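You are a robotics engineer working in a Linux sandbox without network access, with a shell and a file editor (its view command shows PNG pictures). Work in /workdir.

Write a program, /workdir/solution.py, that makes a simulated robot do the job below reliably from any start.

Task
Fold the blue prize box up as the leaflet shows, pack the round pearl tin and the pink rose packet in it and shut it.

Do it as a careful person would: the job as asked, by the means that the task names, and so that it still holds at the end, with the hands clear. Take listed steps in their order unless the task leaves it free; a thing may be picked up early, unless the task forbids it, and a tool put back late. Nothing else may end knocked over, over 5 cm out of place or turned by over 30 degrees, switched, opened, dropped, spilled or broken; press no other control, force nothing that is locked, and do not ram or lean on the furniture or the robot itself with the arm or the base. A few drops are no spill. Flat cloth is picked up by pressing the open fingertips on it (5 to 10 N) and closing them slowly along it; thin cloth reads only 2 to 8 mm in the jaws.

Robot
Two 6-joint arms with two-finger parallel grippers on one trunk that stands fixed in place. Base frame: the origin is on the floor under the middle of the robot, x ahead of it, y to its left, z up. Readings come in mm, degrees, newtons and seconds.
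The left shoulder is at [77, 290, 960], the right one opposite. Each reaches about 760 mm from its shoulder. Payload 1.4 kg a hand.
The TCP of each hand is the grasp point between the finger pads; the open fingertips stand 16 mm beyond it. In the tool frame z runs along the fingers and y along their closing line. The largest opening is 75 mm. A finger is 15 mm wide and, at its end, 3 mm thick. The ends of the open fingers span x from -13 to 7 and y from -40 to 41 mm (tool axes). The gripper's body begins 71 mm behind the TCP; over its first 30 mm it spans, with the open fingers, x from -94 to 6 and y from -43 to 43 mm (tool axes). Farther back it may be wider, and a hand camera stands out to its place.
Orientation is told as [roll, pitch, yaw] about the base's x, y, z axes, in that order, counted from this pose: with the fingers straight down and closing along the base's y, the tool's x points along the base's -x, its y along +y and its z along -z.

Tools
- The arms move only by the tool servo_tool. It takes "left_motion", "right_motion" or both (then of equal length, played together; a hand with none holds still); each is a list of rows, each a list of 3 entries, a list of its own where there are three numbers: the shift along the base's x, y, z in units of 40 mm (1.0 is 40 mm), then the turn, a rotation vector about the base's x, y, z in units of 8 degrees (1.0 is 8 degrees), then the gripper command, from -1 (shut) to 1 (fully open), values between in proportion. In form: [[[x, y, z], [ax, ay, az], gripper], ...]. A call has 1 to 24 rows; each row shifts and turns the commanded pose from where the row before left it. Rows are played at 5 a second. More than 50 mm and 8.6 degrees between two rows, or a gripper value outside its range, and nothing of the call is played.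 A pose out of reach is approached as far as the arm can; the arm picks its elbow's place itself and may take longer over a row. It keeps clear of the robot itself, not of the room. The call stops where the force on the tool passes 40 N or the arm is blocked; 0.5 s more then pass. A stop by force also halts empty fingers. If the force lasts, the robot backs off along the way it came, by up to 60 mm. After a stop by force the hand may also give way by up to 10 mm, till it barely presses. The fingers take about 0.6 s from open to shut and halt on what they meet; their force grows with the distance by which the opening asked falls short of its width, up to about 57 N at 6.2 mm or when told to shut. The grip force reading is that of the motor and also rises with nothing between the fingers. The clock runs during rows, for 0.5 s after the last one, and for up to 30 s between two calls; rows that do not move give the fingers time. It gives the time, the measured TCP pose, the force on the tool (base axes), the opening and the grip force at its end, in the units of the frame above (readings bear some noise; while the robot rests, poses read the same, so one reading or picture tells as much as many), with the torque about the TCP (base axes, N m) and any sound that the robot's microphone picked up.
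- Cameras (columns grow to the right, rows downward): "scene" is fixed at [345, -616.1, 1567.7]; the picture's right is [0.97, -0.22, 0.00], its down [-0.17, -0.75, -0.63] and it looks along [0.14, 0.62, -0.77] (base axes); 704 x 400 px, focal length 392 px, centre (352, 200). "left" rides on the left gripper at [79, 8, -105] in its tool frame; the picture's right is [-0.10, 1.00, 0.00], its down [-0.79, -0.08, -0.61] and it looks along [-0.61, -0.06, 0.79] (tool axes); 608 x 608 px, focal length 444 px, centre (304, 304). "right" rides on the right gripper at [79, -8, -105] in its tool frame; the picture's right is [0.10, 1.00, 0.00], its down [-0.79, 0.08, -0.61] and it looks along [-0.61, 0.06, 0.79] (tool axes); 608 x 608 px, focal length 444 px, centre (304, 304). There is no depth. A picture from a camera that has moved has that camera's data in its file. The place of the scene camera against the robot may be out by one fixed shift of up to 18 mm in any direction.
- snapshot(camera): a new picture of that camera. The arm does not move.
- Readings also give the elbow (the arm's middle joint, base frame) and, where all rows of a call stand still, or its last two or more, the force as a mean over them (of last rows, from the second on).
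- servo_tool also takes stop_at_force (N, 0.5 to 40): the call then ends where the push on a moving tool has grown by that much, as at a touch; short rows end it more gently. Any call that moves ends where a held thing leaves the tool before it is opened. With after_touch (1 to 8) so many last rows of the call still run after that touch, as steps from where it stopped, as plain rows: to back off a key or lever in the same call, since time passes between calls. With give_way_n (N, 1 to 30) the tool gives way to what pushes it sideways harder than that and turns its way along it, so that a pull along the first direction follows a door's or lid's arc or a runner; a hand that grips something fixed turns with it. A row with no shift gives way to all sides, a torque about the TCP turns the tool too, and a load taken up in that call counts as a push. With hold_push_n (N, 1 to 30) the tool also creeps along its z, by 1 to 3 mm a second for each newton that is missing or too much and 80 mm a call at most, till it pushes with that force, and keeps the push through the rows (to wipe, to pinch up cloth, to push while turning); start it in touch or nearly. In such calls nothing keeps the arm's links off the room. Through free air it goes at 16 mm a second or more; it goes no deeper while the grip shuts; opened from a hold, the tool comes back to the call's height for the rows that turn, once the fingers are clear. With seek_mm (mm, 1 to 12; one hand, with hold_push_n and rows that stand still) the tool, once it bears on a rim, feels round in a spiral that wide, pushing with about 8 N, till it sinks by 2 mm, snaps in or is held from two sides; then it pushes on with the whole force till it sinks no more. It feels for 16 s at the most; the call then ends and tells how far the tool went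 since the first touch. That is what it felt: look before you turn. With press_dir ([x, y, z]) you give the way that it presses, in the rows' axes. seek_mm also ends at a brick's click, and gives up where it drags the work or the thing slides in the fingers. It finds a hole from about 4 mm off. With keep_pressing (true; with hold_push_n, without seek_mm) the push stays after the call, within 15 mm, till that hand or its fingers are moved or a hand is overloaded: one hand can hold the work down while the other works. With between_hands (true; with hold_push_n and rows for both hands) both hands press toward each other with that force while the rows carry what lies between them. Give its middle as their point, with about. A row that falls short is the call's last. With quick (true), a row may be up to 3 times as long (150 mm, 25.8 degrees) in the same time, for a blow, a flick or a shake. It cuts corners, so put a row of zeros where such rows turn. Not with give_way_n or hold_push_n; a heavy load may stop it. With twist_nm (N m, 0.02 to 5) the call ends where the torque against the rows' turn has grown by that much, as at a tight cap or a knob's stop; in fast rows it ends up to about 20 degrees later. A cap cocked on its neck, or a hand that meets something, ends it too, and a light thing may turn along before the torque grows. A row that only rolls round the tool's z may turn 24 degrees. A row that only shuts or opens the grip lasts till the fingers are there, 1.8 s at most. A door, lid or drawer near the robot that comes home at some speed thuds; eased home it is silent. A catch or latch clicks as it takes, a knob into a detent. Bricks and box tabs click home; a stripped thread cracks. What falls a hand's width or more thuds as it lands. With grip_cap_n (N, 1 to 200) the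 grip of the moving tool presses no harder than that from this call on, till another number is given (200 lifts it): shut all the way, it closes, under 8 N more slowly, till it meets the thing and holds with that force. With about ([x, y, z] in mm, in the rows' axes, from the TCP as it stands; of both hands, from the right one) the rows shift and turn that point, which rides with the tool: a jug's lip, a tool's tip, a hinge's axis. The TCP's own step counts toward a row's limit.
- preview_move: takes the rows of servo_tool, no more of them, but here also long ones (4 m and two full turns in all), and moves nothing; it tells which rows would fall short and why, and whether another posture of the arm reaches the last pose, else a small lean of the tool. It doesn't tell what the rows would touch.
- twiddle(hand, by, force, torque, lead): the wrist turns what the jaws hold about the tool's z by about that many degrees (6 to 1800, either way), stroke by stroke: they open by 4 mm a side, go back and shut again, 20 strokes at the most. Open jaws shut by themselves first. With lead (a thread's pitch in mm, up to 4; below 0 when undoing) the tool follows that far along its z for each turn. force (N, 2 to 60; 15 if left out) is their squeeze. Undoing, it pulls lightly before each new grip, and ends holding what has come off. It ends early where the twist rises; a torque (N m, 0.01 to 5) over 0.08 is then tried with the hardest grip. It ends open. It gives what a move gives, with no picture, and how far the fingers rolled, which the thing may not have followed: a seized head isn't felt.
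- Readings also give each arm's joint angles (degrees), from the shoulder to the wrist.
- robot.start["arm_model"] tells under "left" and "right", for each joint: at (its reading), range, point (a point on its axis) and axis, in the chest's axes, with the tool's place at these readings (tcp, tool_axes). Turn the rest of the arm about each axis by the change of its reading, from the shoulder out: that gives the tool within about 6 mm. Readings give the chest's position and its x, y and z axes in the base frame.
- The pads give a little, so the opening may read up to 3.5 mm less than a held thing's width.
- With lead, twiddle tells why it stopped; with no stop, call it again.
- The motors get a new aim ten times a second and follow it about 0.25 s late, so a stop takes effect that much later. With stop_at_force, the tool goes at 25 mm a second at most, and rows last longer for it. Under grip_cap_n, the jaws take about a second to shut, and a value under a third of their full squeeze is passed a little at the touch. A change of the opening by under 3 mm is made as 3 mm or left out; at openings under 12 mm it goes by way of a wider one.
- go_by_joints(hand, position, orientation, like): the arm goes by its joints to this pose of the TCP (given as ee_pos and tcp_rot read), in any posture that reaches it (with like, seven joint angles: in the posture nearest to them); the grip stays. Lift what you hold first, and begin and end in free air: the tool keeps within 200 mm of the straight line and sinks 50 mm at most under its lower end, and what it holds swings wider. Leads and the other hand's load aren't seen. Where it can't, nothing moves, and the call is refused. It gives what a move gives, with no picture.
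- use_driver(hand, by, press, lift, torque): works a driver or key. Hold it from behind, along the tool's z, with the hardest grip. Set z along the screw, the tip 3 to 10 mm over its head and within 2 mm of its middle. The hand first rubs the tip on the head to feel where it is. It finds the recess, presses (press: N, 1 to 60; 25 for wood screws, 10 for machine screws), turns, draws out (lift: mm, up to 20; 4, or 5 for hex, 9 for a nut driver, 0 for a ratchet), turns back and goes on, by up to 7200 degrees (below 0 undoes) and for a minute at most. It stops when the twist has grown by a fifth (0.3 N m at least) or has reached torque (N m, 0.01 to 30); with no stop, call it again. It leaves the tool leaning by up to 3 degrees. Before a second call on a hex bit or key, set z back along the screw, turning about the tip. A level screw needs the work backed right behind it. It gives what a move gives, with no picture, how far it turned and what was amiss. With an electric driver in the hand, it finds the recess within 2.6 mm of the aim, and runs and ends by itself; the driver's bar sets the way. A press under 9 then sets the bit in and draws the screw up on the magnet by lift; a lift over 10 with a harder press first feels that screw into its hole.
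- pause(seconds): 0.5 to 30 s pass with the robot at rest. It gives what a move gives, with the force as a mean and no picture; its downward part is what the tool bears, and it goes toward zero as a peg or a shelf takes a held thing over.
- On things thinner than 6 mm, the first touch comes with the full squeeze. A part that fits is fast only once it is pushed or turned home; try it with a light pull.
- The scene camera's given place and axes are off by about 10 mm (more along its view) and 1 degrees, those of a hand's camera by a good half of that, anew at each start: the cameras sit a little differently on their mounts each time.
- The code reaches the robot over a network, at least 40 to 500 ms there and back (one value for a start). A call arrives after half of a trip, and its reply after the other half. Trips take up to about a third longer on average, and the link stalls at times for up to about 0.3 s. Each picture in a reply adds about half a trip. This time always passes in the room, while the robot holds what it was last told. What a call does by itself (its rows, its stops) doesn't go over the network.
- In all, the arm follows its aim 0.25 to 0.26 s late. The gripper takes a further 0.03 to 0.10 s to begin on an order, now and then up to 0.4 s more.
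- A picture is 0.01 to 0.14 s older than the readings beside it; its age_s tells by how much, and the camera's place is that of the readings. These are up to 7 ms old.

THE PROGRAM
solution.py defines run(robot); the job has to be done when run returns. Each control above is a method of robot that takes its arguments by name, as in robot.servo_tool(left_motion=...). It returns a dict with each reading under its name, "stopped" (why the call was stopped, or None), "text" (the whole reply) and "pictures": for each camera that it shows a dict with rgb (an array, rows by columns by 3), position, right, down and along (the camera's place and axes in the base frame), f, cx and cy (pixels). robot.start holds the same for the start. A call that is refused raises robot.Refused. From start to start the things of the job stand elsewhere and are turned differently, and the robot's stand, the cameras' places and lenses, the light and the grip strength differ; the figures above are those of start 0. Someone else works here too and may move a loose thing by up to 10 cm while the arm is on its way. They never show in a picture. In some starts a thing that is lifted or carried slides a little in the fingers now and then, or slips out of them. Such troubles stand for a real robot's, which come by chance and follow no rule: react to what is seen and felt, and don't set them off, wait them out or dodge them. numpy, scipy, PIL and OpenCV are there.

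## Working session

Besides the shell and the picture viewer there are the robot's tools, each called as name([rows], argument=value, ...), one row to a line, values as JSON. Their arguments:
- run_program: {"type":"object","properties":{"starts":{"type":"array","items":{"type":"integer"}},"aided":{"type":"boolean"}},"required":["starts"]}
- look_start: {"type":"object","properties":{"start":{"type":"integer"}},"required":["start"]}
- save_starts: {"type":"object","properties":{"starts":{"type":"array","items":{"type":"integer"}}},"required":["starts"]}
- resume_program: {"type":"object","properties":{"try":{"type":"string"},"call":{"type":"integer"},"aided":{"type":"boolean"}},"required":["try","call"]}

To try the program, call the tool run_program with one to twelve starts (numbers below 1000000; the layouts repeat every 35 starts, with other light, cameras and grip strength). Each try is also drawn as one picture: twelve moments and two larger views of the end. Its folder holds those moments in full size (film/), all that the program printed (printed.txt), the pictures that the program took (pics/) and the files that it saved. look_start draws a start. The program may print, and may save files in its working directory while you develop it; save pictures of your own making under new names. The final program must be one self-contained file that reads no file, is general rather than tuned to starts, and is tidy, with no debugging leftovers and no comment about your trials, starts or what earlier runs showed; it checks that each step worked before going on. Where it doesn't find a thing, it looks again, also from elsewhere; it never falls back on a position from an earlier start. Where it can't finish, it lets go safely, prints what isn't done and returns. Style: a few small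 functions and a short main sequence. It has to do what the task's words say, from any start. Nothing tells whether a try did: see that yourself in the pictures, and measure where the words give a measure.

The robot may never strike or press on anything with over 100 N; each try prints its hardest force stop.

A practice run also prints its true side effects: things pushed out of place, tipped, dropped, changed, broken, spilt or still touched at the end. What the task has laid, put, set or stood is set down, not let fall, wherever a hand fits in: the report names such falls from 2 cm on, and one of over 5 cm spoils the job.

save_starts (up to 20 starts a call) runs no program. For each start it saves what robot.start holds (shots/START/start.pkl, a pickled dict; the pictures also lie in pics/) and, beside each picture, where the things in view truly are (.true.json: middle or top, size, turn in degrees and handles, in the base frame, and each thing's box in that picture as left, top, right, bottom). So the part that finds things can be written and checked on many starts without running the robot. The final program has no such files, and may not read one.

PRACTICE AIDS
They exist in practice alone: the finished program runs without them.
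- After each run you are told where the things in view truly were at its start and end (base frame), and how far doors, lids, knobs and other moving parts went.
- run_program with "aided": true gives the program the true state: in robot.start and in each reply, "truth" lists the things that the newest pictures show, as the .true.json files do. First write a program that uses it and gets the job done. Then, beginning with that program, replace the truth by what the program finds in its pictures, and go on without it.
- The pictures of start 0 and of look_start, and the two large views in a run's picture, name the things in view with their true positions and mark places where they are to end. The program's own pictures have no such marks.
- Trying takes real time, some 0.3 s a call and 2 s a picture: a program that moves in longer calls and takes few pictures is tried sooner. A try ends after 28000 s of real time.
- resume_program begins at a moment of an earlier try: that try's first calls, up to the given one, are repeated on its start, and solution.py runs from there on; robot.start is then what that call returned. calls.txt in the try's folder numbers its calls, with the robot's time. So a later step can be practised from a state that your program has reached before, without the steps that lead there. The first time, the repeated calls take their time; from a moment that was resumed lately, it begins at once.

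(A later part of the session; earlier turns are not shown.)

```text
truly, at the start (base frame, mm): blue prize box middle [383.0, -78.0, 751.0], turned 151.0 degrees; round pearl tin middle [453.0, 231.0, 760.0], turned -177.0 degrees; blue prize box inside top [383.0, -80.0, 753.0], turned 151.0 degrees; pink rose packet middle [453.0, -501.0, 760.0], turned 139.0 degrees; blue prize box back wall middle [332.0, -171.0, 751.0], turned to -0.0 degrees (shut 90.0, open 0.0); blue prize box lid middle [284.0, -259.0, 751.0], turned to -0.0 degrees (shut 90.0, open 0.0); blue prize box left back ear middle [434.0, -226.0, 751.0], turned to 0.0 degrees (shut 90.0, open 0.0); blue prize box left lid wing middle [375.0, -313.0, 751.0], turned to 0.0 degrees (shut 90.0, open 0.0); blue prize box right back ear middle [232.0, -115.0, 751.0], turned to 0.0 degrees (shut 90.0, open 0.0); blue prize box right lid wing middle [190.0, -211.0, 751.0], turned to 0.0 degrees (shut 90.0, open 0.0); blue prize box left side middle [485.0, -134.0, 751.0], turned to 0.0 degrees (shut 90.0, open 0.0); blue prize box lid flap middle [237.0, -343.0, 751.0], turned to 0.0 degrees (shut 90.0, open 0.0); blue prize box right side middle [282.0, -22.0, 751.0], turned to 0.0 degrees (shut 90.0, open 0.0); blue prize box front wall middle [435.0, 14.0, 751.0], turned to -0.0 degrees (shut 90.0, open 0.0); blue prize box left front ear middle [537.0, -40.0, 751.0], turned to -0.0 degrees (shut 90.0, open 0.0); blue prize box wall top middle [448.0, 38.0, 751.0], turned to -0.0 degrees (shut 90.0, open 0.0)
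truly, at the end (base frame, mm): blue prize box middle [387.0, 95.0, 751.0], turned 179.0 degrees; blue prize box wall top middle [389.0, 174.0, 800.0], turned to 80.5 degrees (shut 90.0, open 0.0); blue prize box front wall middle [389.0, 177.0, 776.0], turned to 89.5 degrees (shut 90.0, open 0.0); blue prize box inner wall middle [389.0, 170.0, 777.0], turned to 98.5 degrees (shut 90.0, open 0.0); blue prize box lid middle [387.0, 88.0, 797.0], turned to 94.3 degrees (shut 90.0, open 0.0); blue prize box right side middle [296.0, 97.0, 776.0], turned to 89.9 degrees (shut 90.0, open 0.0); blue prize box right lid wing middle [303.0, 92.0, 779.0], turned to 97.8 degrees (shut 90.0, open 0.0); blue prize box left side middle [479.0, 93.0, 776.0], turned to 89.5 degrees (shut 90.0, open 0.0); blue prize box back wall middle [386.0, 13.0, 776.0], turned to 87.6 degrees (shut 90.0, open 0.0); box leaflet middle [714.0, -140.0, 883.0], turned -96.0 degrees
truly, parts that move: blue prize box back wall turns from 90 (shut) to 0 (open) degrees: -0 at the start, -1.4 to 90.5 on the way, 87.6 at the end; blue prize box lid turns from 90 (shut) to 0 (open) degrees: -0 at the start, -0.9 to 94.3 on the way, 94.3 at the end; blue prize box left back ear turns from 90 (shut) to 0 (open) degrees: 0 at the start, -10.1 to 151.7 on the way, 89.6 at the end; blue prize box left lid wing turns from 90 (shut) to 0 (open) degrees: 0 at the start, 0 to 172 on the way, 100.8 at the end; blue prize box right back ear turns from 90 (shut) to 0 (open) degrees: 0 at the start, -38 to 153.2 on the way, 89.4 at the end; blue prize box right lid wing turns from 90 (shut) to 0 (open) degrees: 0 at the start, 0 to 167.2 on the way, 97.8 at the end; blue prize box left side turns from 90 (shut)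 to 0 (open) degrees: 0 at the start, 0 to 139.4 on the way, 89.5 at the end; blue prize box lid flap turns from 90 (shut) to 0 (open) degrees: 0 at the start, 0 to 126.6 on the way, 85.5 at the end

start 72: the program ran to its end; ended at 959 s after 474 calls; force stops 1, the hardest at 40 N; side effects: none; picture: runs/100_start72/film.png
truly, at the start (base frame, mm): blue prize box middle [470.0, -106.0, 751.0], turned 177.0 degrees; round pearl tin middle [621.0, 237.0, 760.0], turned -172.0 degrees; blue prize box inside top [470.0, -108.0, 753.0], turned 177.0 degrees; pink rose packet middle [664.0, -393.0, 760.0], turned -22.0 degrees; blue prize box right lid wing middle [355.0, -310.0, 751.0], turned to 0.0 degrees (shut 90.0, open 0.0); blue prize box lid flap middle [456.0, -408.0, 751.0], turned to 0.0 degrees (shut 90.0, open 0.0); blue prize box lid middle [461.0, -312.0, 751.0], turned to 0.0 degrees (shut 90.0, open 0.0); blue prize box right back ear middle [350.0, -206.0, 751.0], turned to 0.0 degrees (shut 90.0, open 0.0); blue prize box back wall middle [466.0, -212.0, 751.0], turned to -0.0 degrees (shut 90.0, open 0.0); blue prize box left lid wing middle [566.0, -320.0, 751.0], turned to 0.0 degrees (shut 90.0, open 0.0)
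truly, at the end (base frame, mm): blue prize box middle [381.0, 98.0, 751.0], turned -176.0 degrees; blue prize box wall top middle [375.0, 176.0, 800.0], turned to 80.7 degrees (shut 90.0, open 0.0); blue prize box front wall middle [375.0, 179.0, 776.0], turned to 89.5 degrees (shut 90.0, open 0.0); blue prize box inner wall middle [376.0, 172.0, 777.0], turned to 98.3 degrees (shut 90.0, open 0.0); blue prize box lid middle [381.0, 91.0, 796.0], turned to 94.8 degrees (shut 90.0, open 0.0); blue prize box right side middle [289.0, 92.0, 776.0], turned to 89.7 degrees (shut 90.0, open 0.0); blue prize box right lid wing middle [296.0, 87.0, 778.0], turned to 95.7 degrees (shut 90.0, open 0.0); blue prize box left side middle [472.0, 104.0, 776.0], turned to 89.7 degrees (shut 90.0, open 0.0); blue prize box back wall middle [386.0, 15.0, 776.0], turned to 87.6 degrees (shut 90.0, open 0.0)
truly, parts that move: blue prize box right lid wing turns from 90 (shut) to 0 (open) degrees: 0 at the start, -0.4 to 163 on the way, 95.7 at the end; blue prize box lid flap turns from 90 (shut) to 0 (open) degrees: 0 at the start, 0 to 129.8 on the way, 84.9 at the end; blue prize box lid turns from 90 (shut) to 0 (open) degrees: 0 at the start, -0.6 to 94.9 on the way, 94.8 at the end; blue prize box right back ear turns from 90 (shut) to 0 (open) degrees: 0 at the start, -18.2 to 154.2 on the way, 89.4 at the end; blue prize box back wall turns from 90 (shut) to 0 (open) degrees: -0 at the start, -1.2 to 90.5 on the way, 87.6 at the end; blue prize box left lid wing turns from 90 (shut) to 0 (open) degrees: 0 at the start, 0 to 172 on the way, 101.4 at the end; blue prize box right side turns from 90 (shut) to 0 (open) degrees: 0 at the start, -2.2 to 142.8 on the way, 89.7 at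 the end; blue prize box left back ear turns from 90 (shut) to 0 (open) degrees: 0 at the start, -13.9 to 152.6 on the way, 89.7 at the end

start 73: the program ran to its end; ended at 862 s after 403 calls; force stops 0; side effects: none; picture: runs/100_start73/film.png
truly, at the start (base frame, mm): blue prize box middle [419.0, 14.0, 751.0], turned 173.0 degrees; round pearl tin middle [435.0, 370.0, 760.0], turned -79.0 degrees; blue prize box inside top [419.0, 12.0, 753.0], turned 173.0 degrees; pink rose packet middle [495.0, -351.0, 760.0], turned -138.0 degrees; blue prize box right front ear middle [318.0, 135.0, 751.0], turned to -0.0 degrees (shut 90.0, open 0.0); blue prize box right side middle [305.0, 28.0, 751.0], turned to 0.0 degrees (shut 90.0, open 0.0); blue prize box front wall middle [432.0, 119.0, 751.0], turned to -0.0 degrees (shut 90.0, open 0.0); blue prize box right lid wing middle [289.0, -181.0, 751.0], turned to 0.0 degrees (shut 90.0, open 0.0); blue prize box right back ear middle [292.0, -76.0, 751.0], turned to 0.0 degrees (shut 90.0, open 0.0); blue prize box wall top middle [436.0, 146.0, 751.0], turned to -0.0 degrees (shut 90.0, open 0.0); blue prize box inner wall middle [439.0, 173.0, 751.0], turned to 0.0 degrees (shut 90.0, open 0.0); blue prize box lid middle [394.0, -191.0, 751.0], turned to 0.0 degrees (shut 90.0, open 0.0); blue prize box back wall middle [406.0, -91.0, 751.0], turned to -0.0 degrees (shut 90.0, open 0.0); blue prize box lid flap middle [382.0, -286.0, 751.0], turned to 0.0 degrees (shut 90.0, open 0.0); blue prize box left lid wing middle [498.0, -207.0, 751.0], turned to 0.0 degrees (shut 90.0, open 0.0); blue prize box left front ear middle [547.0, 106.0, 751.0], turned to -0.0 degrees (shut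 90.0, open 0.0)
truly, at the end (base frame, mm): blue prize box middle [394.0, 93.0, 751.0], turned -177.0 degrees; blue prize box wall top middle [390.0, 171.0, 800.0], turned to 79.6 degrees (shut 90.0, open 0.0); blue prize box front wall middle [390.0, 175.0, 776.0], turned to 89.5 degrees (shut 90.0, open 0.0); blue prize box inner wall middle [391.0, 168.0, 777.0], turned to 99.4 degrees (shut 90.0, open 0.0); blue prize box lid middle [395.0, 86.0, 798.0], turned to 93.9 degrees (shut 90.0, open 0.0); blue prize box right lid wing middle [310.0, 84.0, 779.0], turned to 96.2 degrees (shut 90.0, open 0.0); blue prize box right side middle [303.0, 88.0, 776.0], turned to 89.5 degrees (shut 90.0, open 0.0); blue prize box left lid wing middle [478.0, 93.0, 779.0], turned to 100.7 degrees (shut 90.0, open 0.0); blue prize box left side middle [486.0, 97.0, 776.0], turned to 89.5 degrees (shut 90.0, open 0.0); blue prize box back wall middle [398.0, 10.0, 776.0], turned to 87.5 degrees (shut 90.0, open 0.0); cotton craft rag middle [578.0, -622.0, 951.0], its own corners [[692.0, -512.0, 951.0], [474.0, -506.0, 951.0], [468.0, -726.0, 951.0], [686.0, -732.0, 951.0]], 100% lying open; box leaflet middle [689.0, -59.0, 883.0], turned -88.0 degrees
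truly, parts that move: blue prize box right front ear turns from 90 (shut) to 0 (open) degrees: -0 at the start, -8.6 to 152.5 on the way, 89.6 at the end; blue prize box right side turns from 90 (shut) to 0 (open) degrees: 0 at the start, 0 to 138.8 on the way, 89.5 at the end; blue prize box front wall turns from 90 (shut) to 0 (open) degrees: -0 at the start, -0 to 90.8 on the way, 89.5 at the end; blue prize box right lid wing turns from 90 (shut) to 0 (open) degrees: 0 at the start, 0 to 163.8 on the way, 96.2 at the end; blue prize box right back ear turns from 90 (shut) to 0 (open) degrees: 0 at the start, -8.6 to 148.6 on the way, 89.5 at the end; blue prize box wall top turns from 90 (shut) to 0 (open) degrees: -0 at the start, -0 to 98.2 on the way, 79.6 at the end; blue prize box inner wall turns from 90 (shut) to 0 (open) degrees: 0 at the start, 0 to 101.1 on the way, 99.4 at the end; blue prize box lid turns from 90 (shut) to 0 (open) degrees: 0 at the start, -1 to 93.9 on the way, 93.9 at the end

start 74: the program ran to its end; ended at 829 s after 442 calls; force stops 0; side effects: none; picture: runs/100_start74/film.png
truly, at the start (base frame, mm): blue prize box middle [330.0, -57.0, 751.0], turned -178.0 degrees; round pearl tin middle [327.0, 187.0, 760.0], turned 16.0 degrees; blue prize box inside top [330.0, -59.0, 753.0], turned -178.0 degrees; pink rose packet middle [402.0, -496.0, 760.0], turned 110.0 degrees; blue prize box lid middle [336.0, -264.0, 751.0], turned to 0.0 degrees (shut 90.0, open 0.0); blue prize box front wall middle [327.0, 48.0, 751.0], turned to -0.0 degrees (shut 90.0, open 0.0); blue prize box right front ear middle [212.0, 47.0, 751.0], turned to -0.0 degrees (shut 90.0, open 0.0); blue prize box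 wall top middle [326.0, 76.0, 751.0], turned to -0.0 degrees (shut 90.0, open 0.0); blue prize box inner wall middle [326.0, 103.0, 751.0], turned to 0.0 degrees (shut 90.0, open 0.0); blue prize box right lid wing middle [231.0, -270.0, 751.0], turned to 0.0 degrees (shut 90.0, open 0.0); blue prize box back wall middle [333.0, -163.0, 751.0], turned to -0.0 degrees (shut 90.0, open 0.0); blue prize box lid flap middle [339.0, -360.0, 751.0], turned to 0.0 degrees (shut 90.0, open 0.0); blue prize box right side middle [214.0, -61.0, 751.0], turned to 0.0 degrees (shut 90.0, open 0.0); blue prize box right back ear middle [218.0, -166.0, 751.0], turned to 0.0 degrees (shut 90.0, open 0.0); blue prize box left lid wing middle [441.0, -264.0, 751.0], turned to 0.0 degrees (shut 90.0, open 0.0); blue prize box left back ear middle [448.0, -159.0, 751.0], turned to 0.0 degrees (shut 90.0, open 0.0)
truly, at the end (base frame, mm): blue prize box middle [405.0, 92.0, 751.0], turned -179.0 degrees; blue prize box wall top middle [404.0, 171.0, 800.0], turned to 81.3 degrees (shut 90.0, open 0.0); blue prize box front wall middle [404.0, 174.0, 776.0], turned to 89.5 degrees (shut 90.0, open 0.0); blue prize box inner wall middle [404.0, 167.0, 777.0], turned to 97.7 degrees (shut 90.0, open 0.0); blue prize box lid middle [405.0, 85.0, 797.0], turned to 94.2 degrees (shut 90.0, open 0.0); blue prize box right side middle [313.0, 91.0, 776.0], turned to 89.5 degrees (shut 90.0, open 0.0); blue prize box right lid wing middle [319.0, 86.0, 779.0], turned to 95.4 degrees (shut 90.0, open 0.0); blue prize box left side middle [496.0, 93.0, 776.0], turned to 89.5 degrees (shut 90.0, open 0.0); blue prize box back wall middle [406.0, 9.0, 776.0], turned to 87.5 degrees (shut 90.0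, open 0.0); box leaflet middle [677.0, -136.0, 883.0], turned -89.0 degrees
truly, parts that move: blue prize box lid turns from 90 (shut) to 0 (open) degrees: 0 at the start, -1 to 94.2 on the way, 94.2 at the end; blue prize box front wall turns from 90 (shut) to 0 (open) degrees: -0 at the start, -0.1 to 90.8 on the way, 89.5 at the end; blue prize box right front ear turns from 90 (shut) to 0 (open) degrees: -0 at the start, -16 to 150.2 on the way, 89.6 at the end; blue prize box wall top turns from 90 (shut) to 0 (open) degrees: -0 at the start, -0 to 98.1 on the way, 81.3 at the end; blue prize box inner wall turns from 90 (shut) to 0 (open) degrees: 0 at the start, 0 to 101.1 on the way, 97.7 at the end; blue prize box right lid wing turns from 90 (shut) to 0 (open) degrees: 0 at the start, 0 to 162.6 on the way, 95.4 at the end; blue prize box back wall turns from 90 (shut) to 0 (open) degrees: -0 at the start, -2.3 to 90.5 on the way, 87.5 at the end; blue prize box lid flap turns from 90 (shut) to 0 (open) degrees: 0 at the start, 0 to 126.6 on the way, 85.5 at the end

start 75: the program ran to its end; ended at 885 s after 452 calls; force stops 0; side effects: none; picture: runs/100_start75/film.png
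truly, at the start (base frame, mm): blue prize box middle [317.0, -15.0, 751.0], turned 176.0 degrees; round pearl tin middle [344.0, 264.0, 760.0], turned -54.0 degrees; blue prize box inside top [317.0, -17.0, 753.0], turned 176.0 degrees; pink rose packet middle [536.0, -349.0, 760.0], turned -42.0 degrees; blue prize box right front ear middle [210.0, 100.0, 751.0], turned to -0.0 degrees (shut 90.0, open 0.0); blue prize box front wall middle [325.0, 90.0, 751.0], turned to -0.0 degrees (shut 90.0, open 0.0); blue prize box wall top middle [327.0, 117.0, 751.0], turned to -0.0 degrees (shut 90.0, open 0.0); blue prize box right side middle [202.0, -7.0, 751.0], turned to 0.0 degrees (shut 90.0, open 0.0); blue prize box inner wall middle [329.0, 144.0, 751.0], turned to 0.0 degrees (shut 90.0, open 0.0); blue prize box lid flap middle [294.0, -317.0, 751.0], turned to 0.0 degrees (shut 90.0, open 0.0); blue prize box left front ear middle [441.0, 83.0, 751.0], turned to -0.0 degrees (shut 90.0, open 0.0); blue prize box right back ear middle [194.0, -112.0, 751.0], turned to 0.0 degrees (shut 90.0, open 0.0); blue prize box back wall middle [309.0, -121.0, 751.0], turned to -0.0 degrees (shut 90.0, open 0.0); blue prize box left side middle [433.0, -24.0, 751.0], turned to 0.0 degrees (shut 90.0, open 0.0); cotton craft rag middle [528.0, -672.0, 951.0], its own corners [[642.0, -562.0, 951.0], [424.0, -556.0, 951.0], [418.0, -776.0, 951.0], [635.0, -782.0, 951.0]], 100% lying open; blue prize box lid middle [302.0, -221.0, 751.0], turned to 0.0 degrees (shut 90.0, open 0.0)
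truly, at the end (base frame, mm): blue prize box middle [384.0, 94.0, 751.0], turned 179.0 degrees; blue prize box inside top [383.0, 93.0, 753.0], turned 179.0 degrees; blue prize box wall top middle [384.0, 173.0, 800.0], turned to 79.0 degrees (shut 90.0, open 0.0); blue prize box front wall middle [384.0, 176.0, 776.0], turned to 89.5 degrees (shut 90.0, open 0.0); blue prize box inner wall middle [384.0, 169.0, 777.0], turned to 100.0 degrees (shut 90.0, open 0.0); blue prize box lid middle [383.0, 87.0, 797.0], turned to 94.2 degrees (shut 90.0, open 0.0); blue prize box right side middle [292.0, 95.0, 776.0], turned to 89.5 degrees (shut 90.0, open 0.0); blue prize box right lid wing middle [298.0, 91.0, 779.0], turned to 96.1 degrees (shut 90.0, open 0.0); blue prize box left side middle [475.0, 93.0, 776.0], turned to 89.5 degrees (shut 90.0, open 0.0); blue prize box back wall middle [383.0, 12.0, 776.0], turned to 87.5 degrees (shut 90.0, open 0.0); cotton craft rag middle [528.0, -672.0, 951.0], its own corners [[642.0, -562.0, 951.0], [424.0, -556.0, 951.0], [418.0, -776.0, 951.0], [635.0, -782.0, 951.0]], 100% lying open
truly, parts that move: blue prize box right front ear turns from 90 (shut) to 0 (open) degrees: -0 at the start, -14.4 to 148.8 on the way, 89.6 at the end; blue prize box front wall turns from 90 (shut) to 0 (open) degrees: -0 at the start, -0 to 90.8 on the way, 89.5 at the end; blue prize box wall top turns from 90 (shut) to 0 (open) degrees: -0 at the start, -0 to 96.3 on the way, 79 at the end; blue prize box right side turns from 90 (shut) to 0 (open) degrees: 0 at the start, 0 to 141.3 on the way, 89.5 at the end; blue prize box inner wall turns from 90 (shut) to 0 (open) degrees: 0 at the start, 0 to 109.5 on the way, 100 at the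 end; blue prize box lid flap turns from 90 (shut) to 0 (open) degrees: 0 at the start, 0 to 122.2 on the way, 85.5 at the end; blue prize box left front ear turns from 90 (shut) to 0 (open) degrees: -0 at the start, -10.4 to 148.3 on the way, 89.6 at the end; blue prize box right back ear turns from 90 (shut) to 0 (open) degrees: 0 at the start, -14.4 to 146.4 on the way, 89.4 at the end

start 77: the program ran to its end; ended at 778 s after 398 calls; force stops 0; side effects: none; picture: runs/100_start77/film.png
truly, at the start (base frame, mm): blue prize box middle [472.0, -150.0, 752.0], turned -20.0 degrees; round pearl tin middle [508.0, 340.0, 760.0], turned -49.0 degrees; blue prize box inside top [472.0, -148.0, 753.0], turned -20.0 degrees; pink rose packet middle [642.0, -406.0, 760.0], turned 95.0 degrees; blue prize box inner wall middle [416.0, -300.0, 751.0], turned to 0.0 degrees (shut 90.0, open 0.0); blue prize box wall top middle [425.0, -275.0, 752.0], turned to 0.0 degrees (shut 90.0, open 0.0); blue prize box left front ear middle [326.0, -210.0, 752.0], turned to 0.0 degrees (shut 90.0, open 0.0); blue prize box front wall middle [435.0, -249.0, 752.0], turned to 0.0 degrees (shut 90.0, open 0.0); blue prize box left lid wing middle [446.0, 83.0, 751.0], turned to 0.0 degrees (shut 90.0, open 0.0); cotton craft rag middle [628.0, -672.0, 951.0], its own corners [[742.0, -562.0, 951.0], [524.0, -556.0, 951.0], [518.0, -776.0, 951.0], [735.0, -782.0, 951.0]], 100% lying open
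truly, at the end (base frame, mm): blue prize box middle [383.0, -84.0, 751.0], turned -1.0 degrees; blue prize box inside top [383.0, -82.0, 753.0], turned -1.0 degrees; blue prize box wall top middle [383.0, -162.0, 800.0], turned to 81.5 degrees (shut 90.0, open 0.0); blue prize box front wall middle [383.0, -165.0, 776.0], turned to 89.5 degrees (shut 90.0, open 0.0); blue prize box inner wall middle [383.0, -158.0, 777.0], turned to 97.6 degrees (shut 90.0, open 0.0); blue prize box lid flap middle [383.0, -154.0, 773.0], turned to 84.9 degrees (shut 90.0, open 0.0); blue prize box lid middle [384.0, -77.0, 796.0], turned to 94.9 degrees (shut 90.0, open 0.0); blue prize box left side middle [292.0, -83.0, 776.0], turned to 89.8 degrees (shut 90.0, open 0.0); blue prize box left lid wing middle [298.0, -78.0, 778.0], turned to 93.9 degrees (shut 90.0, open 0.0); blue prize box right side middle [475.0, -84.0, 776.0], turned to 89.7 degrees (shut 90.0, open 0.0); blue prize box back wall middle [384.0, -1.0, 776.0], turned to 87.6 degrees (shut 90.0, open 0.0)
truly, parts that move: blue prize box inner wall turns from 90 (shut) to 0 (open) degrees: 0 at the start, 0 to 100.7 on the way, 97.6 at the end; blue prize box wall top turns from 90 (shut) to 0 (open) degrees: 0 at the start, 0 to 98.3 on the way, 81.5 at the end; blue prize box left front ear turns from 90 (shut) to 0 (open) degrees: 0 at the start, -13.7 to 151.8 on the way, 89.6 at the end; blue prize box front wall turns from 90 (shut) to 0 (open) degrees: 0 at the start, 0 to 90.9 on the way, 89.5 at the end; blue prize box left lid wing turns from 90 (shut) to 0 (open) degrees: 0 at the start, 0 to 160.3 on the way, 93.9 at the end; blue prize box left side turns from 90 (shut) to 0 (open) degrees: 0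 at the start, -2.4 to 141.1 on the way, 89.8 at the end; blue prize box right front ear turns from 90 (shut) to 0 (open) degrees: -0 at the start, -12.6 to 150.3 on the way, 89.6 at the end; blue prize box right side turns from 90 (shut) to 0 (open) degrees: 0 at the start, 0 to 140.6 on the way, 89.7 at the end
```

```bash
cd /workdir; ls runs | tail -15; cat dev/BB; cat dev/B; cat dev/S; cat dev/G; wc -l src/*.py
```

```text
099_start61
099_start62
099_start81
100_start63
100_start64
100_start65
100_start66
100_start68
100_start70
100_start71
100_start72
100_start73
100_start74
100_start75
100_start77
#!/bin/bash
bash /workdir/dev/B $1 | sed 's/ front=90.*real/ real/; s/RESYNC [a-z]* \[[^]]*\],//g; s/blue 0.00 hidden 0.00/ok/g; s/survey 0.9[0-9],//g; s/pack-//g; s/ real.*//; s/FFE,FBE,NFE,NBE/ears/; s/FFE,FBE,mv,NFE,NBE/ears+/; s/back,flap,back/bfb/'
#!/bin/bash
# B run: one line per start with the steps tried
cd /workdir
for d in $(ls -d runs/${1}*); do echo "## ${d#runs/}: $(grep '^==\|^FAILED\|^DONE\|click\|passed its\|Error\|^table' $d/log.txt | uniq | sed 's/^== [0-9]* //; s/ t=[0-9]*//; s/folding the //; s/.*click.*/CLICK/; s/.*passed its limit at \([0-9]*\).*/STOP\1/; s/moving the box/mv/; s/far /F/; s/near /N/; s/front ear/FE/; s/back ear/BE/; s/side/S/; s/wing/W/; s/rolling the front wall/roll/; s/packing the [a-z]* /pack-/; s/putting the [a-z]* \([a-z]*\) aS/aside-\1/; s/table \([0-9]*\).*/E\1/' | tr '\n' ',') $(tail -2 $d/log.txt | tr '\n' ' ')"; done
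#!/bin/bash
# S run 'pattern' [nth]: the lines of one step
grep -v '^ *?\|^ glance' /workdir/runs/$1/log.txt | awk -v p="$2" -v n=${3:-1} '/^==/&&$0~p{k++} k==n{print} k==n&&/^look/{exit}' | sed 's/ x([^)]*)//; s/ o 2.[0-9]//; s/; the commanded.*//; s/^[0-9]* \. //' | cut -c1-130
#!/bin/bash
# G [from line]: last run's log, compact
grep -v '~\|glance\|^ *?' /workdir/runs/${2:-$(ls /workdir/runs | tail -1)}/log.txt | sed -n "${1:-1},\$p" | sed 's/ x([^)]*)//; s/; the comm.*//; s/^[0-9]* \. //' | cut -c1-160
  123 src/a_base.py
  126 src/b_box.py
  170 src/c_vision.py
  179 src/d_model.py
  170 src/e_rig.py
  235 src/f_plan.py
  186 src/g_fold.py
  155 src/h_look.py
  166 src/i_jobs.py
  125 src/j_pack.py
  172 src/k_main.py
 1807 total
```

```bash
cd /workdir; cat src/j_pack.py src/k_main.py
```

```text
# ---------------------------------------------------------------- the tin and the packet

INSIDE = vec(-82, -72), vec(82, 66)         # corners of the floor that wings and flap leave free
IN_BOX = {"pearl tin": [(42, 25), (-42, 25), (45, -30), (-45, -30)],
          "rose packet": [(-8, -32, 0), (-30, -10, 135), (-38, -3, 90), (8, -32, 0), (38, -3, 90), (0, 28, 0)]}


def outline_of(gift, pose):
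    return GIFTS[gift].ring(1, 0, 1) @ turn(Z * pose[2]).T + (*pose[:2], TABLE)


def find_gift(rig, gift, shots):
    """Where a gift lies, as these shots show it or more from other places."""
    def possible(places):
        gaps = [np.hypot(*(places - pose).T[:2]) - 30 for name, pose in rig.gifts.items() if name != gift]
        return np.min([rig.table.room(places, 40), *gaps], axis=0) > 10
    looks, middle = GIFTS[gift], vec(480, np.mean(rig.table.ys), 0)
    for place in (None, *CORNER_LOOKOUTS, *HIGH_LOOKOUTS[:2], *SPARE_LOOKOUTS):
        shots = shots + shots_from(rig, place) if place else shots
        pose, score = rig.world.search(shots, looks.contrast, middle, (276, 456), looks.yaws, possible=possible)
        DEBUG(rig, 'gift', (gift, pose, score))
        if score > 0.69:
            return pose
    if score < 0.5:
        raise Failed(f"the {gift} is not to be seen")
    return pose


def gift_below(rig, gift, hand, pose):
    """Where exactly a gift lies, if the hand that hovers over this pose sees it there."""
    looks, shots = GIFTS[gift], [rig.shot(hand)]
    pose, score = rig.world.search(shots, looks.contrast, pose, (24, 24), looks.yaws / 8, 6)
    pose = rig.world.search(shots, looks.solid, pose, (18, 18), looks.yaws / 15, 6)[0]
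    DEBUG(rig, 'gift', (gift, pose, score))
    return pose if score > 0.55 else None


def is_packed(rig, gift):
    origin, frame = rig.world.box()
    outline = ((outline_of(gift, rig.gifts[gift]) - origin) @ frame)[:, :2]
    return np.all((outline > INSIDE[0]) & (outline < INSIDE[1]))


def moving_gift(rig, gift, hand, pose, target, spin):
    """The job of taking a gift from a pose to a place in the base frame, turned by spin."""
    origin, frame = rig.world.box()
    start, end = (vec((*pose[:2], TABLE), (*target, TABLE)) - origin) @ frame
    others = [(outline_of(name, place) - origin) @ frame for name, place in rig.gifts.items() if name != gift]
    card = np.concatenate([raised_card(rig.world["creases"]), *others])
    shares = np.linspace(0, 1, 11)
    gaps = cdist(card[:, :2], (start + np.outer(shares, end - start))[:, :2]) - GIFTS[gift].radius - 15
    heights = np.max(card[:, 2:] - 2 * np.maximum(gaps, 0), axis=0, initial=0) + 15

    def route(axes):
        low, shut = (Aim(start + Z * (np.abs(axes[2]) @ (4.5, half, 1)), axes, opening) for half, opening in ((39, 75), (25, 0)))
        way = [shut.but((end - start) * share + height * Z, axes=turn(Z * spin * share) @ axes)
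               for share, height in zip(shares, heights)]
        down = way[-1].but((CARD - heights[-1]) * Z, rows=3)
        free = down.but(low.tip - shut.tip, opening=64, rows=4)
        return [low.but(-55 * axes[:, 2]), low.but(8 * Z, rows=3), low.but(push=-Z, rows=3), shut.but(push=-Z, rows=6), *way,
                down.but(7 * Z), down, free, free.but(55 * Z), above(free.but(55 * Z), np.max(card[:, 2]) + 5)]
    inward = unit((arm_root(hand) - origin - frame @ start) * (1, 1, 0)) @ frame
    lengthwise = turn(Z * pose[2])[:, 0] @ frame
    aheads = [turn(Z * yaw) @ inward for yaw in (0, 40, -40, 80, -80)] if gift == "pearl tin" else [lengthwise, -lengthwise]
    choices = [(cost + (spin / 90) ** 2 + (axes[2, 1] * 8) ** 2, axes) for ahead in aheads
               for cost, axes in stances(ahead, (0, 12, -12, -24, -36, -48), (0, 7, -7, 13, -13), [0])]
    return {hand: (route, choices, card)}


def move_gift(rig, gift, targets):
    """One try at taking a gift to the first of these targets (x, y and maybe yaw) that suits a hand.
    If need be it is gripped askew, and the jaws turn it straight."""
    pose = rig.gifts[gift]
    hands = sorted(HANDS, key=lambda hand: -HANDS[hand] * pose[1])
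    for gap, target, skew, hand in product((10, 30), targets, (0, 25, -25), hands):
        rig.obstacles = rig.table.obstacles(gap)
        spins = (target[2] - pose[2] - skew) % 180 - vec(0, 180) if len(target) > 2 else (0, 40, -40)
        with suppress(Failed):
            path = plan(rig, *[moving_gift(rig, gift, hand, pose + skew * Z, target[:2], spin) for spin in spins])[hand]
            break
    else:
        raise Failed(f"the hands cannot get at the {gift}")
    rig.go(hand, *path[:APPROACH], pace=40, rest=1)
    seen = gift_below(rig, gift, hand, pose)
    if seen is not None:
        shift = vec(*(seen - pose)[:2], 0) @ rig.world.box()[1]
        rig.go(hand, *[aim.but(shift, rows=aim.rows) for aim in path[APPROACH + 1:APPROACH + 5]], grip_cap_n=20)
        DEBUG(rig, hand, 'grip', {})
        if not (36 < rig.state(hand).opening < 58 and rig.go(hand, *path[APPROACH + 5:-3])):
            let_go(rig, {hand: 75})
        seen = gift_below(rig, gift, hand, vec(*target, 0)[:3])
    rig.go(hand, above(rig.in_box(rig.aim[hand]), path[-1].tip[2]), grip_cap_n=200)
    shots = look(rig)
    rig.gifts[gift] = find_gift(rig, gift, shots) if seen is None else seen


def pack(rig, gift):
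    origin, frame = rig.world.box()
    targets = [(*(origin + frame @ vec(x, y, 0))[:2], *np.add(yaw, rig.world["box"][5])) for x, y, *yaw in IN_BOX[gift]]
    others = np.concatenate([outline_of(name, pose) for name, pose in rig.gifts.items() if name != gift])
    move_gift(rig, gift, [target for target in targets if cdist(outline_of(gift, (*target, 0)), others).min() > 9])


def working_zone(rig, first=0):
    """Points that the card covers now, on its way to where it is folded and there; the first poses are left out."""
    pulled_in = np.maximum(rig.place, (rig.table.edge + BORNE, 0, 0))
    stops = rig.world.state[BOX_POSE], rig.place, pulled_in, pulled_in + 20 * Y, rig.place + 20 * Y
    poses = [pose for start, end in zip(stops, stops[1:]) for pose in np.linspace(start, end, 4)][first:]
    return cKDTree(np.concatenate([FACE_POINT @ turn(Z * yaw).T + (x, y, TABLE + 18) for x, y, yaw in poses]))


def is_aside(rig, gift):
    return working_zone(rig, first=1).query(outline_of(gift, rig.gifts[gift]))[0].min() > 18


def put_aside(rig, gift):
    pose, radius = rig.gifts[gift], GIFTS[gift].radius
    spots = grid(np.arange(max(rig.table.edge + radius + 20, 280), 620, 15), rig.table.ys[::4], [TABLE + 20])
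    others = [(*place[:2], TABLE) for name, place in rig.gifts.items() if name != gift]
    spare = np.min([rig.table.room(spots, -20) - 20, working_zone(rig).query(spots)[0] - 35, cdist(spots, others)[:, 0] - 90], axis=0)
    reach = cdist(spots[:, :2], [arm_root(hand)[:2] for hand in HANDS]).min(axis=1)
    costs = np.linalg.norm(spots[:, :2] - pose[:2], axis=1) + 3 * np.maximum(reach - 480, 0) + 30 * np.maximum(radius - spare, 0)
    move_gift(rig, gift, spots[np.argsort(costs)[:24:4], :2])


# ---------------------------------------------------------------- the job

BEST_X = 390
MOST_TRIES = 8
STEADY = 55         # how far the box's middle must be from the table's edge for it not to tip over
BORNE = 104         # and for all of its floor to lie on the table
SPRUNG = {"front": 52, "rim": 45, "inner": 62}
TRAY = {"front": 89.5, "rim": 81, "inner": 98, "far side": 90, "near side": 90, "far front ear": 90, "near front ear": 90}


def folding_place(rig, reach, y, pried):
    """Where both hands get at a card whose edges reach this far from its middle.
    An edge that is to be pried up must lie either well over the table's edge or well inside it."""
    xs = np.arange(355.0, 440)
    overhang = rig.table.edge - (xs - reach)
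    room = np.min(rig.table.ends[np.abs(rig.table.ys - y + 70) < 230]) - xs - reach
    costs = (np.abs(xs - BEST_X) + 5 * np.maximum(rig.table.edge + STEADY - xs, 0) + 2 * np.maximum(34 - room, 0)
             + 30 * pried * np.maximum(23 - np.abs(overhang + 7), 0))
    return vec(xs[np.argmin(costs)], y, 0)


def hook_depth(rig, end, spot):
    """How far a finger may reach below an edge of the flat card, if that hangs over the table's edge."""
    origin, frame = rig.world.box()
    return 10 if (origin + frame @ vec(spot[0] * ENDS[end], spot[1], 0))[0] < rig.table.edge - 8 else None


def until(rig, done, what, attempt):
    while not done():
        if rig.tries == MOST_TRIES:
            raise Failed(what + " did not come off")
        DEBUG(None, 'step', what)
        attempt()
        rig.tries += 1
    rig.tries = 0


def is_placed(rig, slack):
    return np.all(np.abs(rig.world.state[BOX_POSE] - rig.place) < slack * vec(1, 2, 0.4))


def bring_box(rig, slack=9):
    """Brings the box to its place, unless it lies that near it."""
    for tries in range(6):
        if is_placed(rig, slack + 2 * tries):
            return
        DEBUG(None, 'step', 'moving the box')
        if carry_out(rig, plan(rig, *(carrying if rig.world.locked else sliding)(rig)), drag):
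            way = np.abs(rig.place - rig.world.state[BOX_POSE])
            rig.world.reset(BOX_POSE, rig.place, 3 + 0.15 * way + 0.03 * way.max())
        look(rig)
    raise Failed("the box does not come to its place")


def pull_in(rig):
    """Brings the whole of the box's floor onto the table."""
    rig.place[0] = max(rig.place[0], rig.table.edge + BORNE)
    bring_box(rig)


def work(rig, jobs):
    """Does one of the jobs that come into question.
    If the hands cannot get at the box, it is moved a little, by turns nearer and farther."""
    bring_box(rig, slack=20 if rig.tries < 2 else 7)
    try:
        carry_out(rig, plan(rig, *jobs(rig.world)))
    except Failed:
        rig.place[0] = max(rig.place[0] + 9 * rig.tries * (-1) ** rig.tries, rig.table.edge + STEADY)
        bring_box(rig, slack=7)


def crease(rig, name, least, rest, jobs, **others):
    """Works a crease until it stays at the least angle; rest is where it should come to lie."""
    def attempt():
        work(rig, jobs)
        look(rig, {name: rest, **others})
    until(rig, lambda: rig.world.angle(name) > least, "folding the " + name, attempt)


def raise_sides(rig):
    def depth(end):
        return hook_depth(rig, end, (139.4, 0))
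    for end in ENDS:
        if depth(end) is None:
            crease(rig, end + " side", 6, 14, lambda world: side_tilt(world, end))
    for end in ENDS:
        crease(rig, end + " side", 74, 81, lambda world: side_fold(world, end, depth(end)))


def roll_front(rig):
    """One try at rolling the front wall. If it is then seen to stand, the tray's creases count as locked."""
    work(rig, front_roll)
    tray, shots = deepcopy(rig.world), shots_from(rig, OVER_FRONT)
    tray.lock(TRAY)
    share, tray = recognise(tray, shots, TRAY)
    before_wall = shots[0].kind_at(tray.box_view(shots[0]).pixels(grid(range(-60, 61, 10), [100], [25])))
    DEBUG(rig, 'look', (share, tray)); DEBUG(None, 'step', 'blue %.2f hidden %.2f' % (np.mean(before_wall == BLUE), np.mean(before_wall == HIDDEN)))
    if share > 0.7 and np.mean(before_wall == BLUE) < 0.3:
        rig.world = tray
    look(rig, SPRUNG if not rig.world.locked else ())


def lock_front(rig):
    until(rig, lambda: rig.world.locked, "rolling the front wall", partial(roll_front, rig))
    for _ in range(2):
        if "click" not in rig.heard:
            DEBUG(None, 'step', 'press')
            work(rig, rim_press)
            look(rig)


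def raise_wings(rig):
    for end in ENDS:
        if hook_depth(rig, end, (126.9, -205)) is None:
            crease(rig, end + " wing", 7, 16, lambda world: wing_tilt(world, end))
    for end in ENDS:
        crease(rig, end + " wing", 87, 93, lambda world: wing_fold(world, end, hook_depth(rig, end, (126.9, -205))))


def prepare(rig):
    shots = survey(rig)
    rig.table = Table(rig.world, shots, isinstance(rig.robot, Mirrored))
    rig.obstacles, rig.place = rig.table.obstacles(), folding_place(rig, 139.4, 15, pried=True)
    rig.gifts = {gift: find_gift(rig, gift, shots) for gift in GIFTS}
    park(rig)
    for gift in GIFTS:
        until(rig, partial(is_aside, rig, gift), f"putting the {gift} aside", partial(put_aside, rig, gift))
    bring_box(rig)


def fold_ears(rig):
    for end in ENDS:
        for ear in (end + " front ear", end + " back ear"):
            crease(rig, ear, 82, 89, partial(ear_fold, ear=ear))
        pull_in(rig)


def move_for_lid(rig):
    rig.place = folding_place(rig, 126.9, 80, pried=False)
    bring_box(rig)


def raise_lid(rig):
    pull_in(rig)
    crease(rig, "back", 8, 14, back_tilt)
    crease(rig, "flap", 55, 69, flap_fold)
    crease(rig, "back", 35, 44, back_fold, lid=13)


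def pack_gifts(rig):
    for gift in GIFTS:
        until(rig, partial(is_packed, rig, gift), f"packing the {gift}", partial(pack, rig, gift))


def shut_box(rig):
    crease(rig, "lid", 85, 92, lid_shut, back=89, flap=88)


STEPS = prepare, raise_sides, fold_ears, lock_front, move_for_lid, raise_wings, raise_lid, pack_gifts, shut_box


def run(robot):
    rig, left = Rig(robot), list(STEPS)
    try:
        while left:
            left[0](rig)
            del left[0]
    except (Failed, robot.Refused) as trouble:
        print(f"Stopped: {trouble}. Not done:", ", ".join(step.__name__.replace("_", " ") for step in left))
        with suppress(Failed, robot.Refused):
            let_go(rig, dict.fromkeys(HANDS, 75))
            park(rig)
```

```bash
cd /workdir; bash dev/BB 100; ls runs/100_start66; grep -n '^==' runs/100_start66/log.txt | tail -12
```

```text
## 100_start63: aside-tin,mv,mv,E334,FS,FS,NS,ears+,mv,roll,CLICK,ok,mv,FW,FW,NW,mv,bfb,tin,packet,lid,DONE, 417 
## 100_start64: mv,E238,FS,FS,NS,FS,NS,NS,ears+,roll,ok,roll,mv,CLICK,ok,mv,FW,NW,FW,NW,bfb,tin,packet,packet,lid,DONE, 467 
## 100_start65: aside-packet,mv,mv,E286,FS,FS,NS,ears,mv,roll,CLICK,ok,mv,FW,FW,NW,bfb,tin,STOP40,tin,packet,lid,DONE, 414 
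## 100_start66: aside-packet,aside-packet,mv,mv,E230,FS,NS,FS,NS,NS,ears,mv,roll,CLICK,ok,mv,FW,NW,FW,NW,bfb,tin,packet,packet,packet,FAILED the box is not to be made out, 472 
## 100_start68: E178,FS,mv,FS,FS,NS,FS,NS,ears,roll,blue 0.00 hidden 0.08,press,CLICK,mv,FW,NW,FW,NW,bfb,tin,packet,lid,DONE, 427 
## 100_start70: mv,mv,E334,FS,FS,NS,ears+,roll,CLICK,ok,mv,FW,FW,NW,mv,bfb,tin,packet,lid,DONE, 392 
## 100_start71: aside-tin,mv,mv,E238,FS,NS,FS,NS,ears,roll,CLICK,ok,mv,FW,NW,FW,NW,bfb,tin,packet,lid,DONE, 417 
## 100_start72: survey 0.76,mv,mv,E290,FS,FS,NS,ears,mv,roll,CLICK,ok,mv,FW,FW,NW,NW,bfb,tin,tin,tin,packet,STOP40,packet,lid,DONE, 474 
## 100_start73: mv,E230,FS,FS,NS,FS,NS,ears,roll,CLICK,ok,mv,FW,NW,FW,NW,bfb,tin,packet,lid,DONE, 403 
## 100_start74: aside-tin,mv,mv,E178,FS,FS,FS,NS,FS,NS,ears,roll,CLICK,ok,mv,FW,NW,FW,NW,bfb,tin,packet,lid,DONE, 442 
## 100_start75: aside-tin,mv,E194,FS,FS,NS,FS,NS,mv,ears,mv,roll,ok,press,CLICK,mv,FW,NW,FW,NW,bfb,tin,packet,lid,DONE, 452 
## 100_start77: mv,mv,E294,FS,FS,NS,ears,mv,roll,CLICK,ok,mv,FW,FW,NW,bfb,tin,packet,lid,DONE, 398 
calls.txt
film
film.png
log.txt
pics
printed.txt
rec.pkl
solution.py
192:== 283 moving the box t=502
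199:== 292 folding the far wing t=519
204:== 304 folding the near wing t=550
209:== 316 folding the far wing t=581
226:== 340 folding the near wing t=626
244:== 365 folding the back t=671
249:== 375 folding the flap t=696
265:== 396 folding the back t=736
280:== 415 packing the pearl tin t=768
286:== 426 packing the rose packet t=791
292:== 436 packing the rose packet t=807
301:== 452 packing the rose packet t=839
```

```bash
cd /workdir; sed -n '278,$p' runs/100_start66/log.txt | cut -c1-260; sed -n '426,472p' runs/100_start66/calls.txt | cut -c1-150; ls runs/100_start66/pics | tail -40
```

```text
411 . 14 x(0.4,-0.2,0.8) m(0,-0,1) d(-3,-1,-0.2) r(-4,-194,176) l(-2,77,23) o 8.7 lid=14
look 415 0.84 (389,84,1) e(-6,4,0.9) back=44/44 lid=14/14
== 415 packing the pearl tin t=768
 plan 4s l lean(-7,-2) yaw -76 o75
gift 418 tin 0.86 (491,331,0) e(-9,3,-56)
419 . grip l(101,244,2) o 48.4 rim=80 back=44 y=80
gift 422 tin 0.76 (427,105,0) e(-8,-1,-17)
look 426 0.88 (389,83,1) e(-6,3,0.9)
== 426 packing the rose packet t=791
 plan 1s r lean(-15,-10) yaw -14 o75
gift 429 packet 0.48 (553,-316,-14) e(-4,15,-90)
look 433 0.87 (388,84,1) e(-7,4,0.9)
gift 433 packet 0.50 (565,-300,-70) e(8,31,34)
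gift 436 packet 0.83 (553,-327,-103) e(-4,4,1)
== 436 packing the rose packet t=807
 plan 1s r lean(-7,2) yaw -104 o75
gift 439 packet 0.86 (553,-328,-103) e(-4,3,1)
440 . grip r(151,-412,3) o 45.3
   ! 441 ['stopped in row 5 (right hand): the held thing left the tool; the commanded pose is now the measured one']
gift 444 packet 0.00 (301,15,111) e(-235,303,30)
look 449 0.85 (388,83,1) e(-7,3,0.8)
gift 449 packet 0.58 (533,-269,80) e(-3,19,-1)
gift 452 packet 0.86 (529,-283,-97) e(-7,5,2)
== 452 packing the rose packet t=839
 plan 1s r lean(-8,-11) yaw -97 o75
gift 455 packet 0.84 (531,-285,-98) e(-5,3,1)
456 . grip r(133,-369,5) o 45.3
gift 459 packet 0.78 (355,69,136) e(-4,3,2)
look 463 0.38 (379,81,1) e(-5,-105,1.1) back=41/1 FBE=82/85 NBE=84/98
look 466 0.20 (381,79,3) e(-3,-107,2.7) back=44/1 NBE=85/98
look 469 0.37 (376,71,-2) e(-8,-115,-1.6) back=43/1 FBE=82/85 NBE=84/98
look 472 0.56 (375,191,-2) e(-9,5,-1.5) back=45/1 NBE=89/98
FAILED the box is not to be made out
472  front=90 rim=80 inner=99 lid=8 flap=71 FS=89 FFE=90 FBE=85 FW=102 NS=90 NFE=90 NBE=98 NW=98 x=384 y=186
real 1013 s
426 791.3 s snapshot
427 792.0 s preview_move
428 796.0 s servo_tool
429 796.1 s snapshot
430 797.9 s servo_tool
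431 801.9 s servo_tool
432 802.1 s snapshot
433 802.3 s snapshot
434 807.6 s servo_tool
435 807.7 s snapshot
436 808.0 s snapshot
437 808.8 s preview_move
438 812.9 s servo_tool
439 813.0 s snapshot
440 818.7 s servo_tool
441 821.3 s servo_tool
442 822.1 s go_by_joints
443 824.5 s servo_tool
444 824.6 s snapshot
445 826.5 s servo_tool
446 832.0 s servo_tool
447 833.6 s servo_tool
448 833.7 s snapshot
449 833.9 s snapshot
450 839.2 s servo_tool
451 839.3 s snapshot
452 839.5 s snapshot
453 840.4 s preview_move
454 844.5 s servo_tool
455 844.6 s snapshot
456 850.0 s servo_tool
457 855.4 s servo_tool
458 858.4 s servo_tool
459 858.5 s snapshot
460 860.4 s servo_tool
461 865.3 s servo_tool
462 865.4 s snapshot
463 865.6 s snapshot
464 868.5 s servo_tool
465 868.6 s snapshot
466 868.9 s snapshot
467 871.9 s servo_tool
468 872.0 s snapshot
469 872.2 s snapshot
470 874.3 s servo_tool
471 874.4 s snapshot
472 874.6 s snapshot
483_left.json
483_left.png
484_right.json
484_right.png
486_left.json
486_left.png
487_right.json
487_right.png
490_right.json
490_right.png
495_right.json
495_right.png
499_left.json
499_left.png
500_right.json
500_right.png
502_left.json
502_left.png
503_right.json
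503_right.png
507_right.json
507_right.png
511_right.json
511_right.png
514_left.json
514_left.png
515_right.json
515_right.png
517_left.json
517_left.png
518_right.json
518_right.png
520_left.json
520_left.png
521_right.json
521_right.png
523_left.json
523_left.png
524_right.json
524_right.png
```

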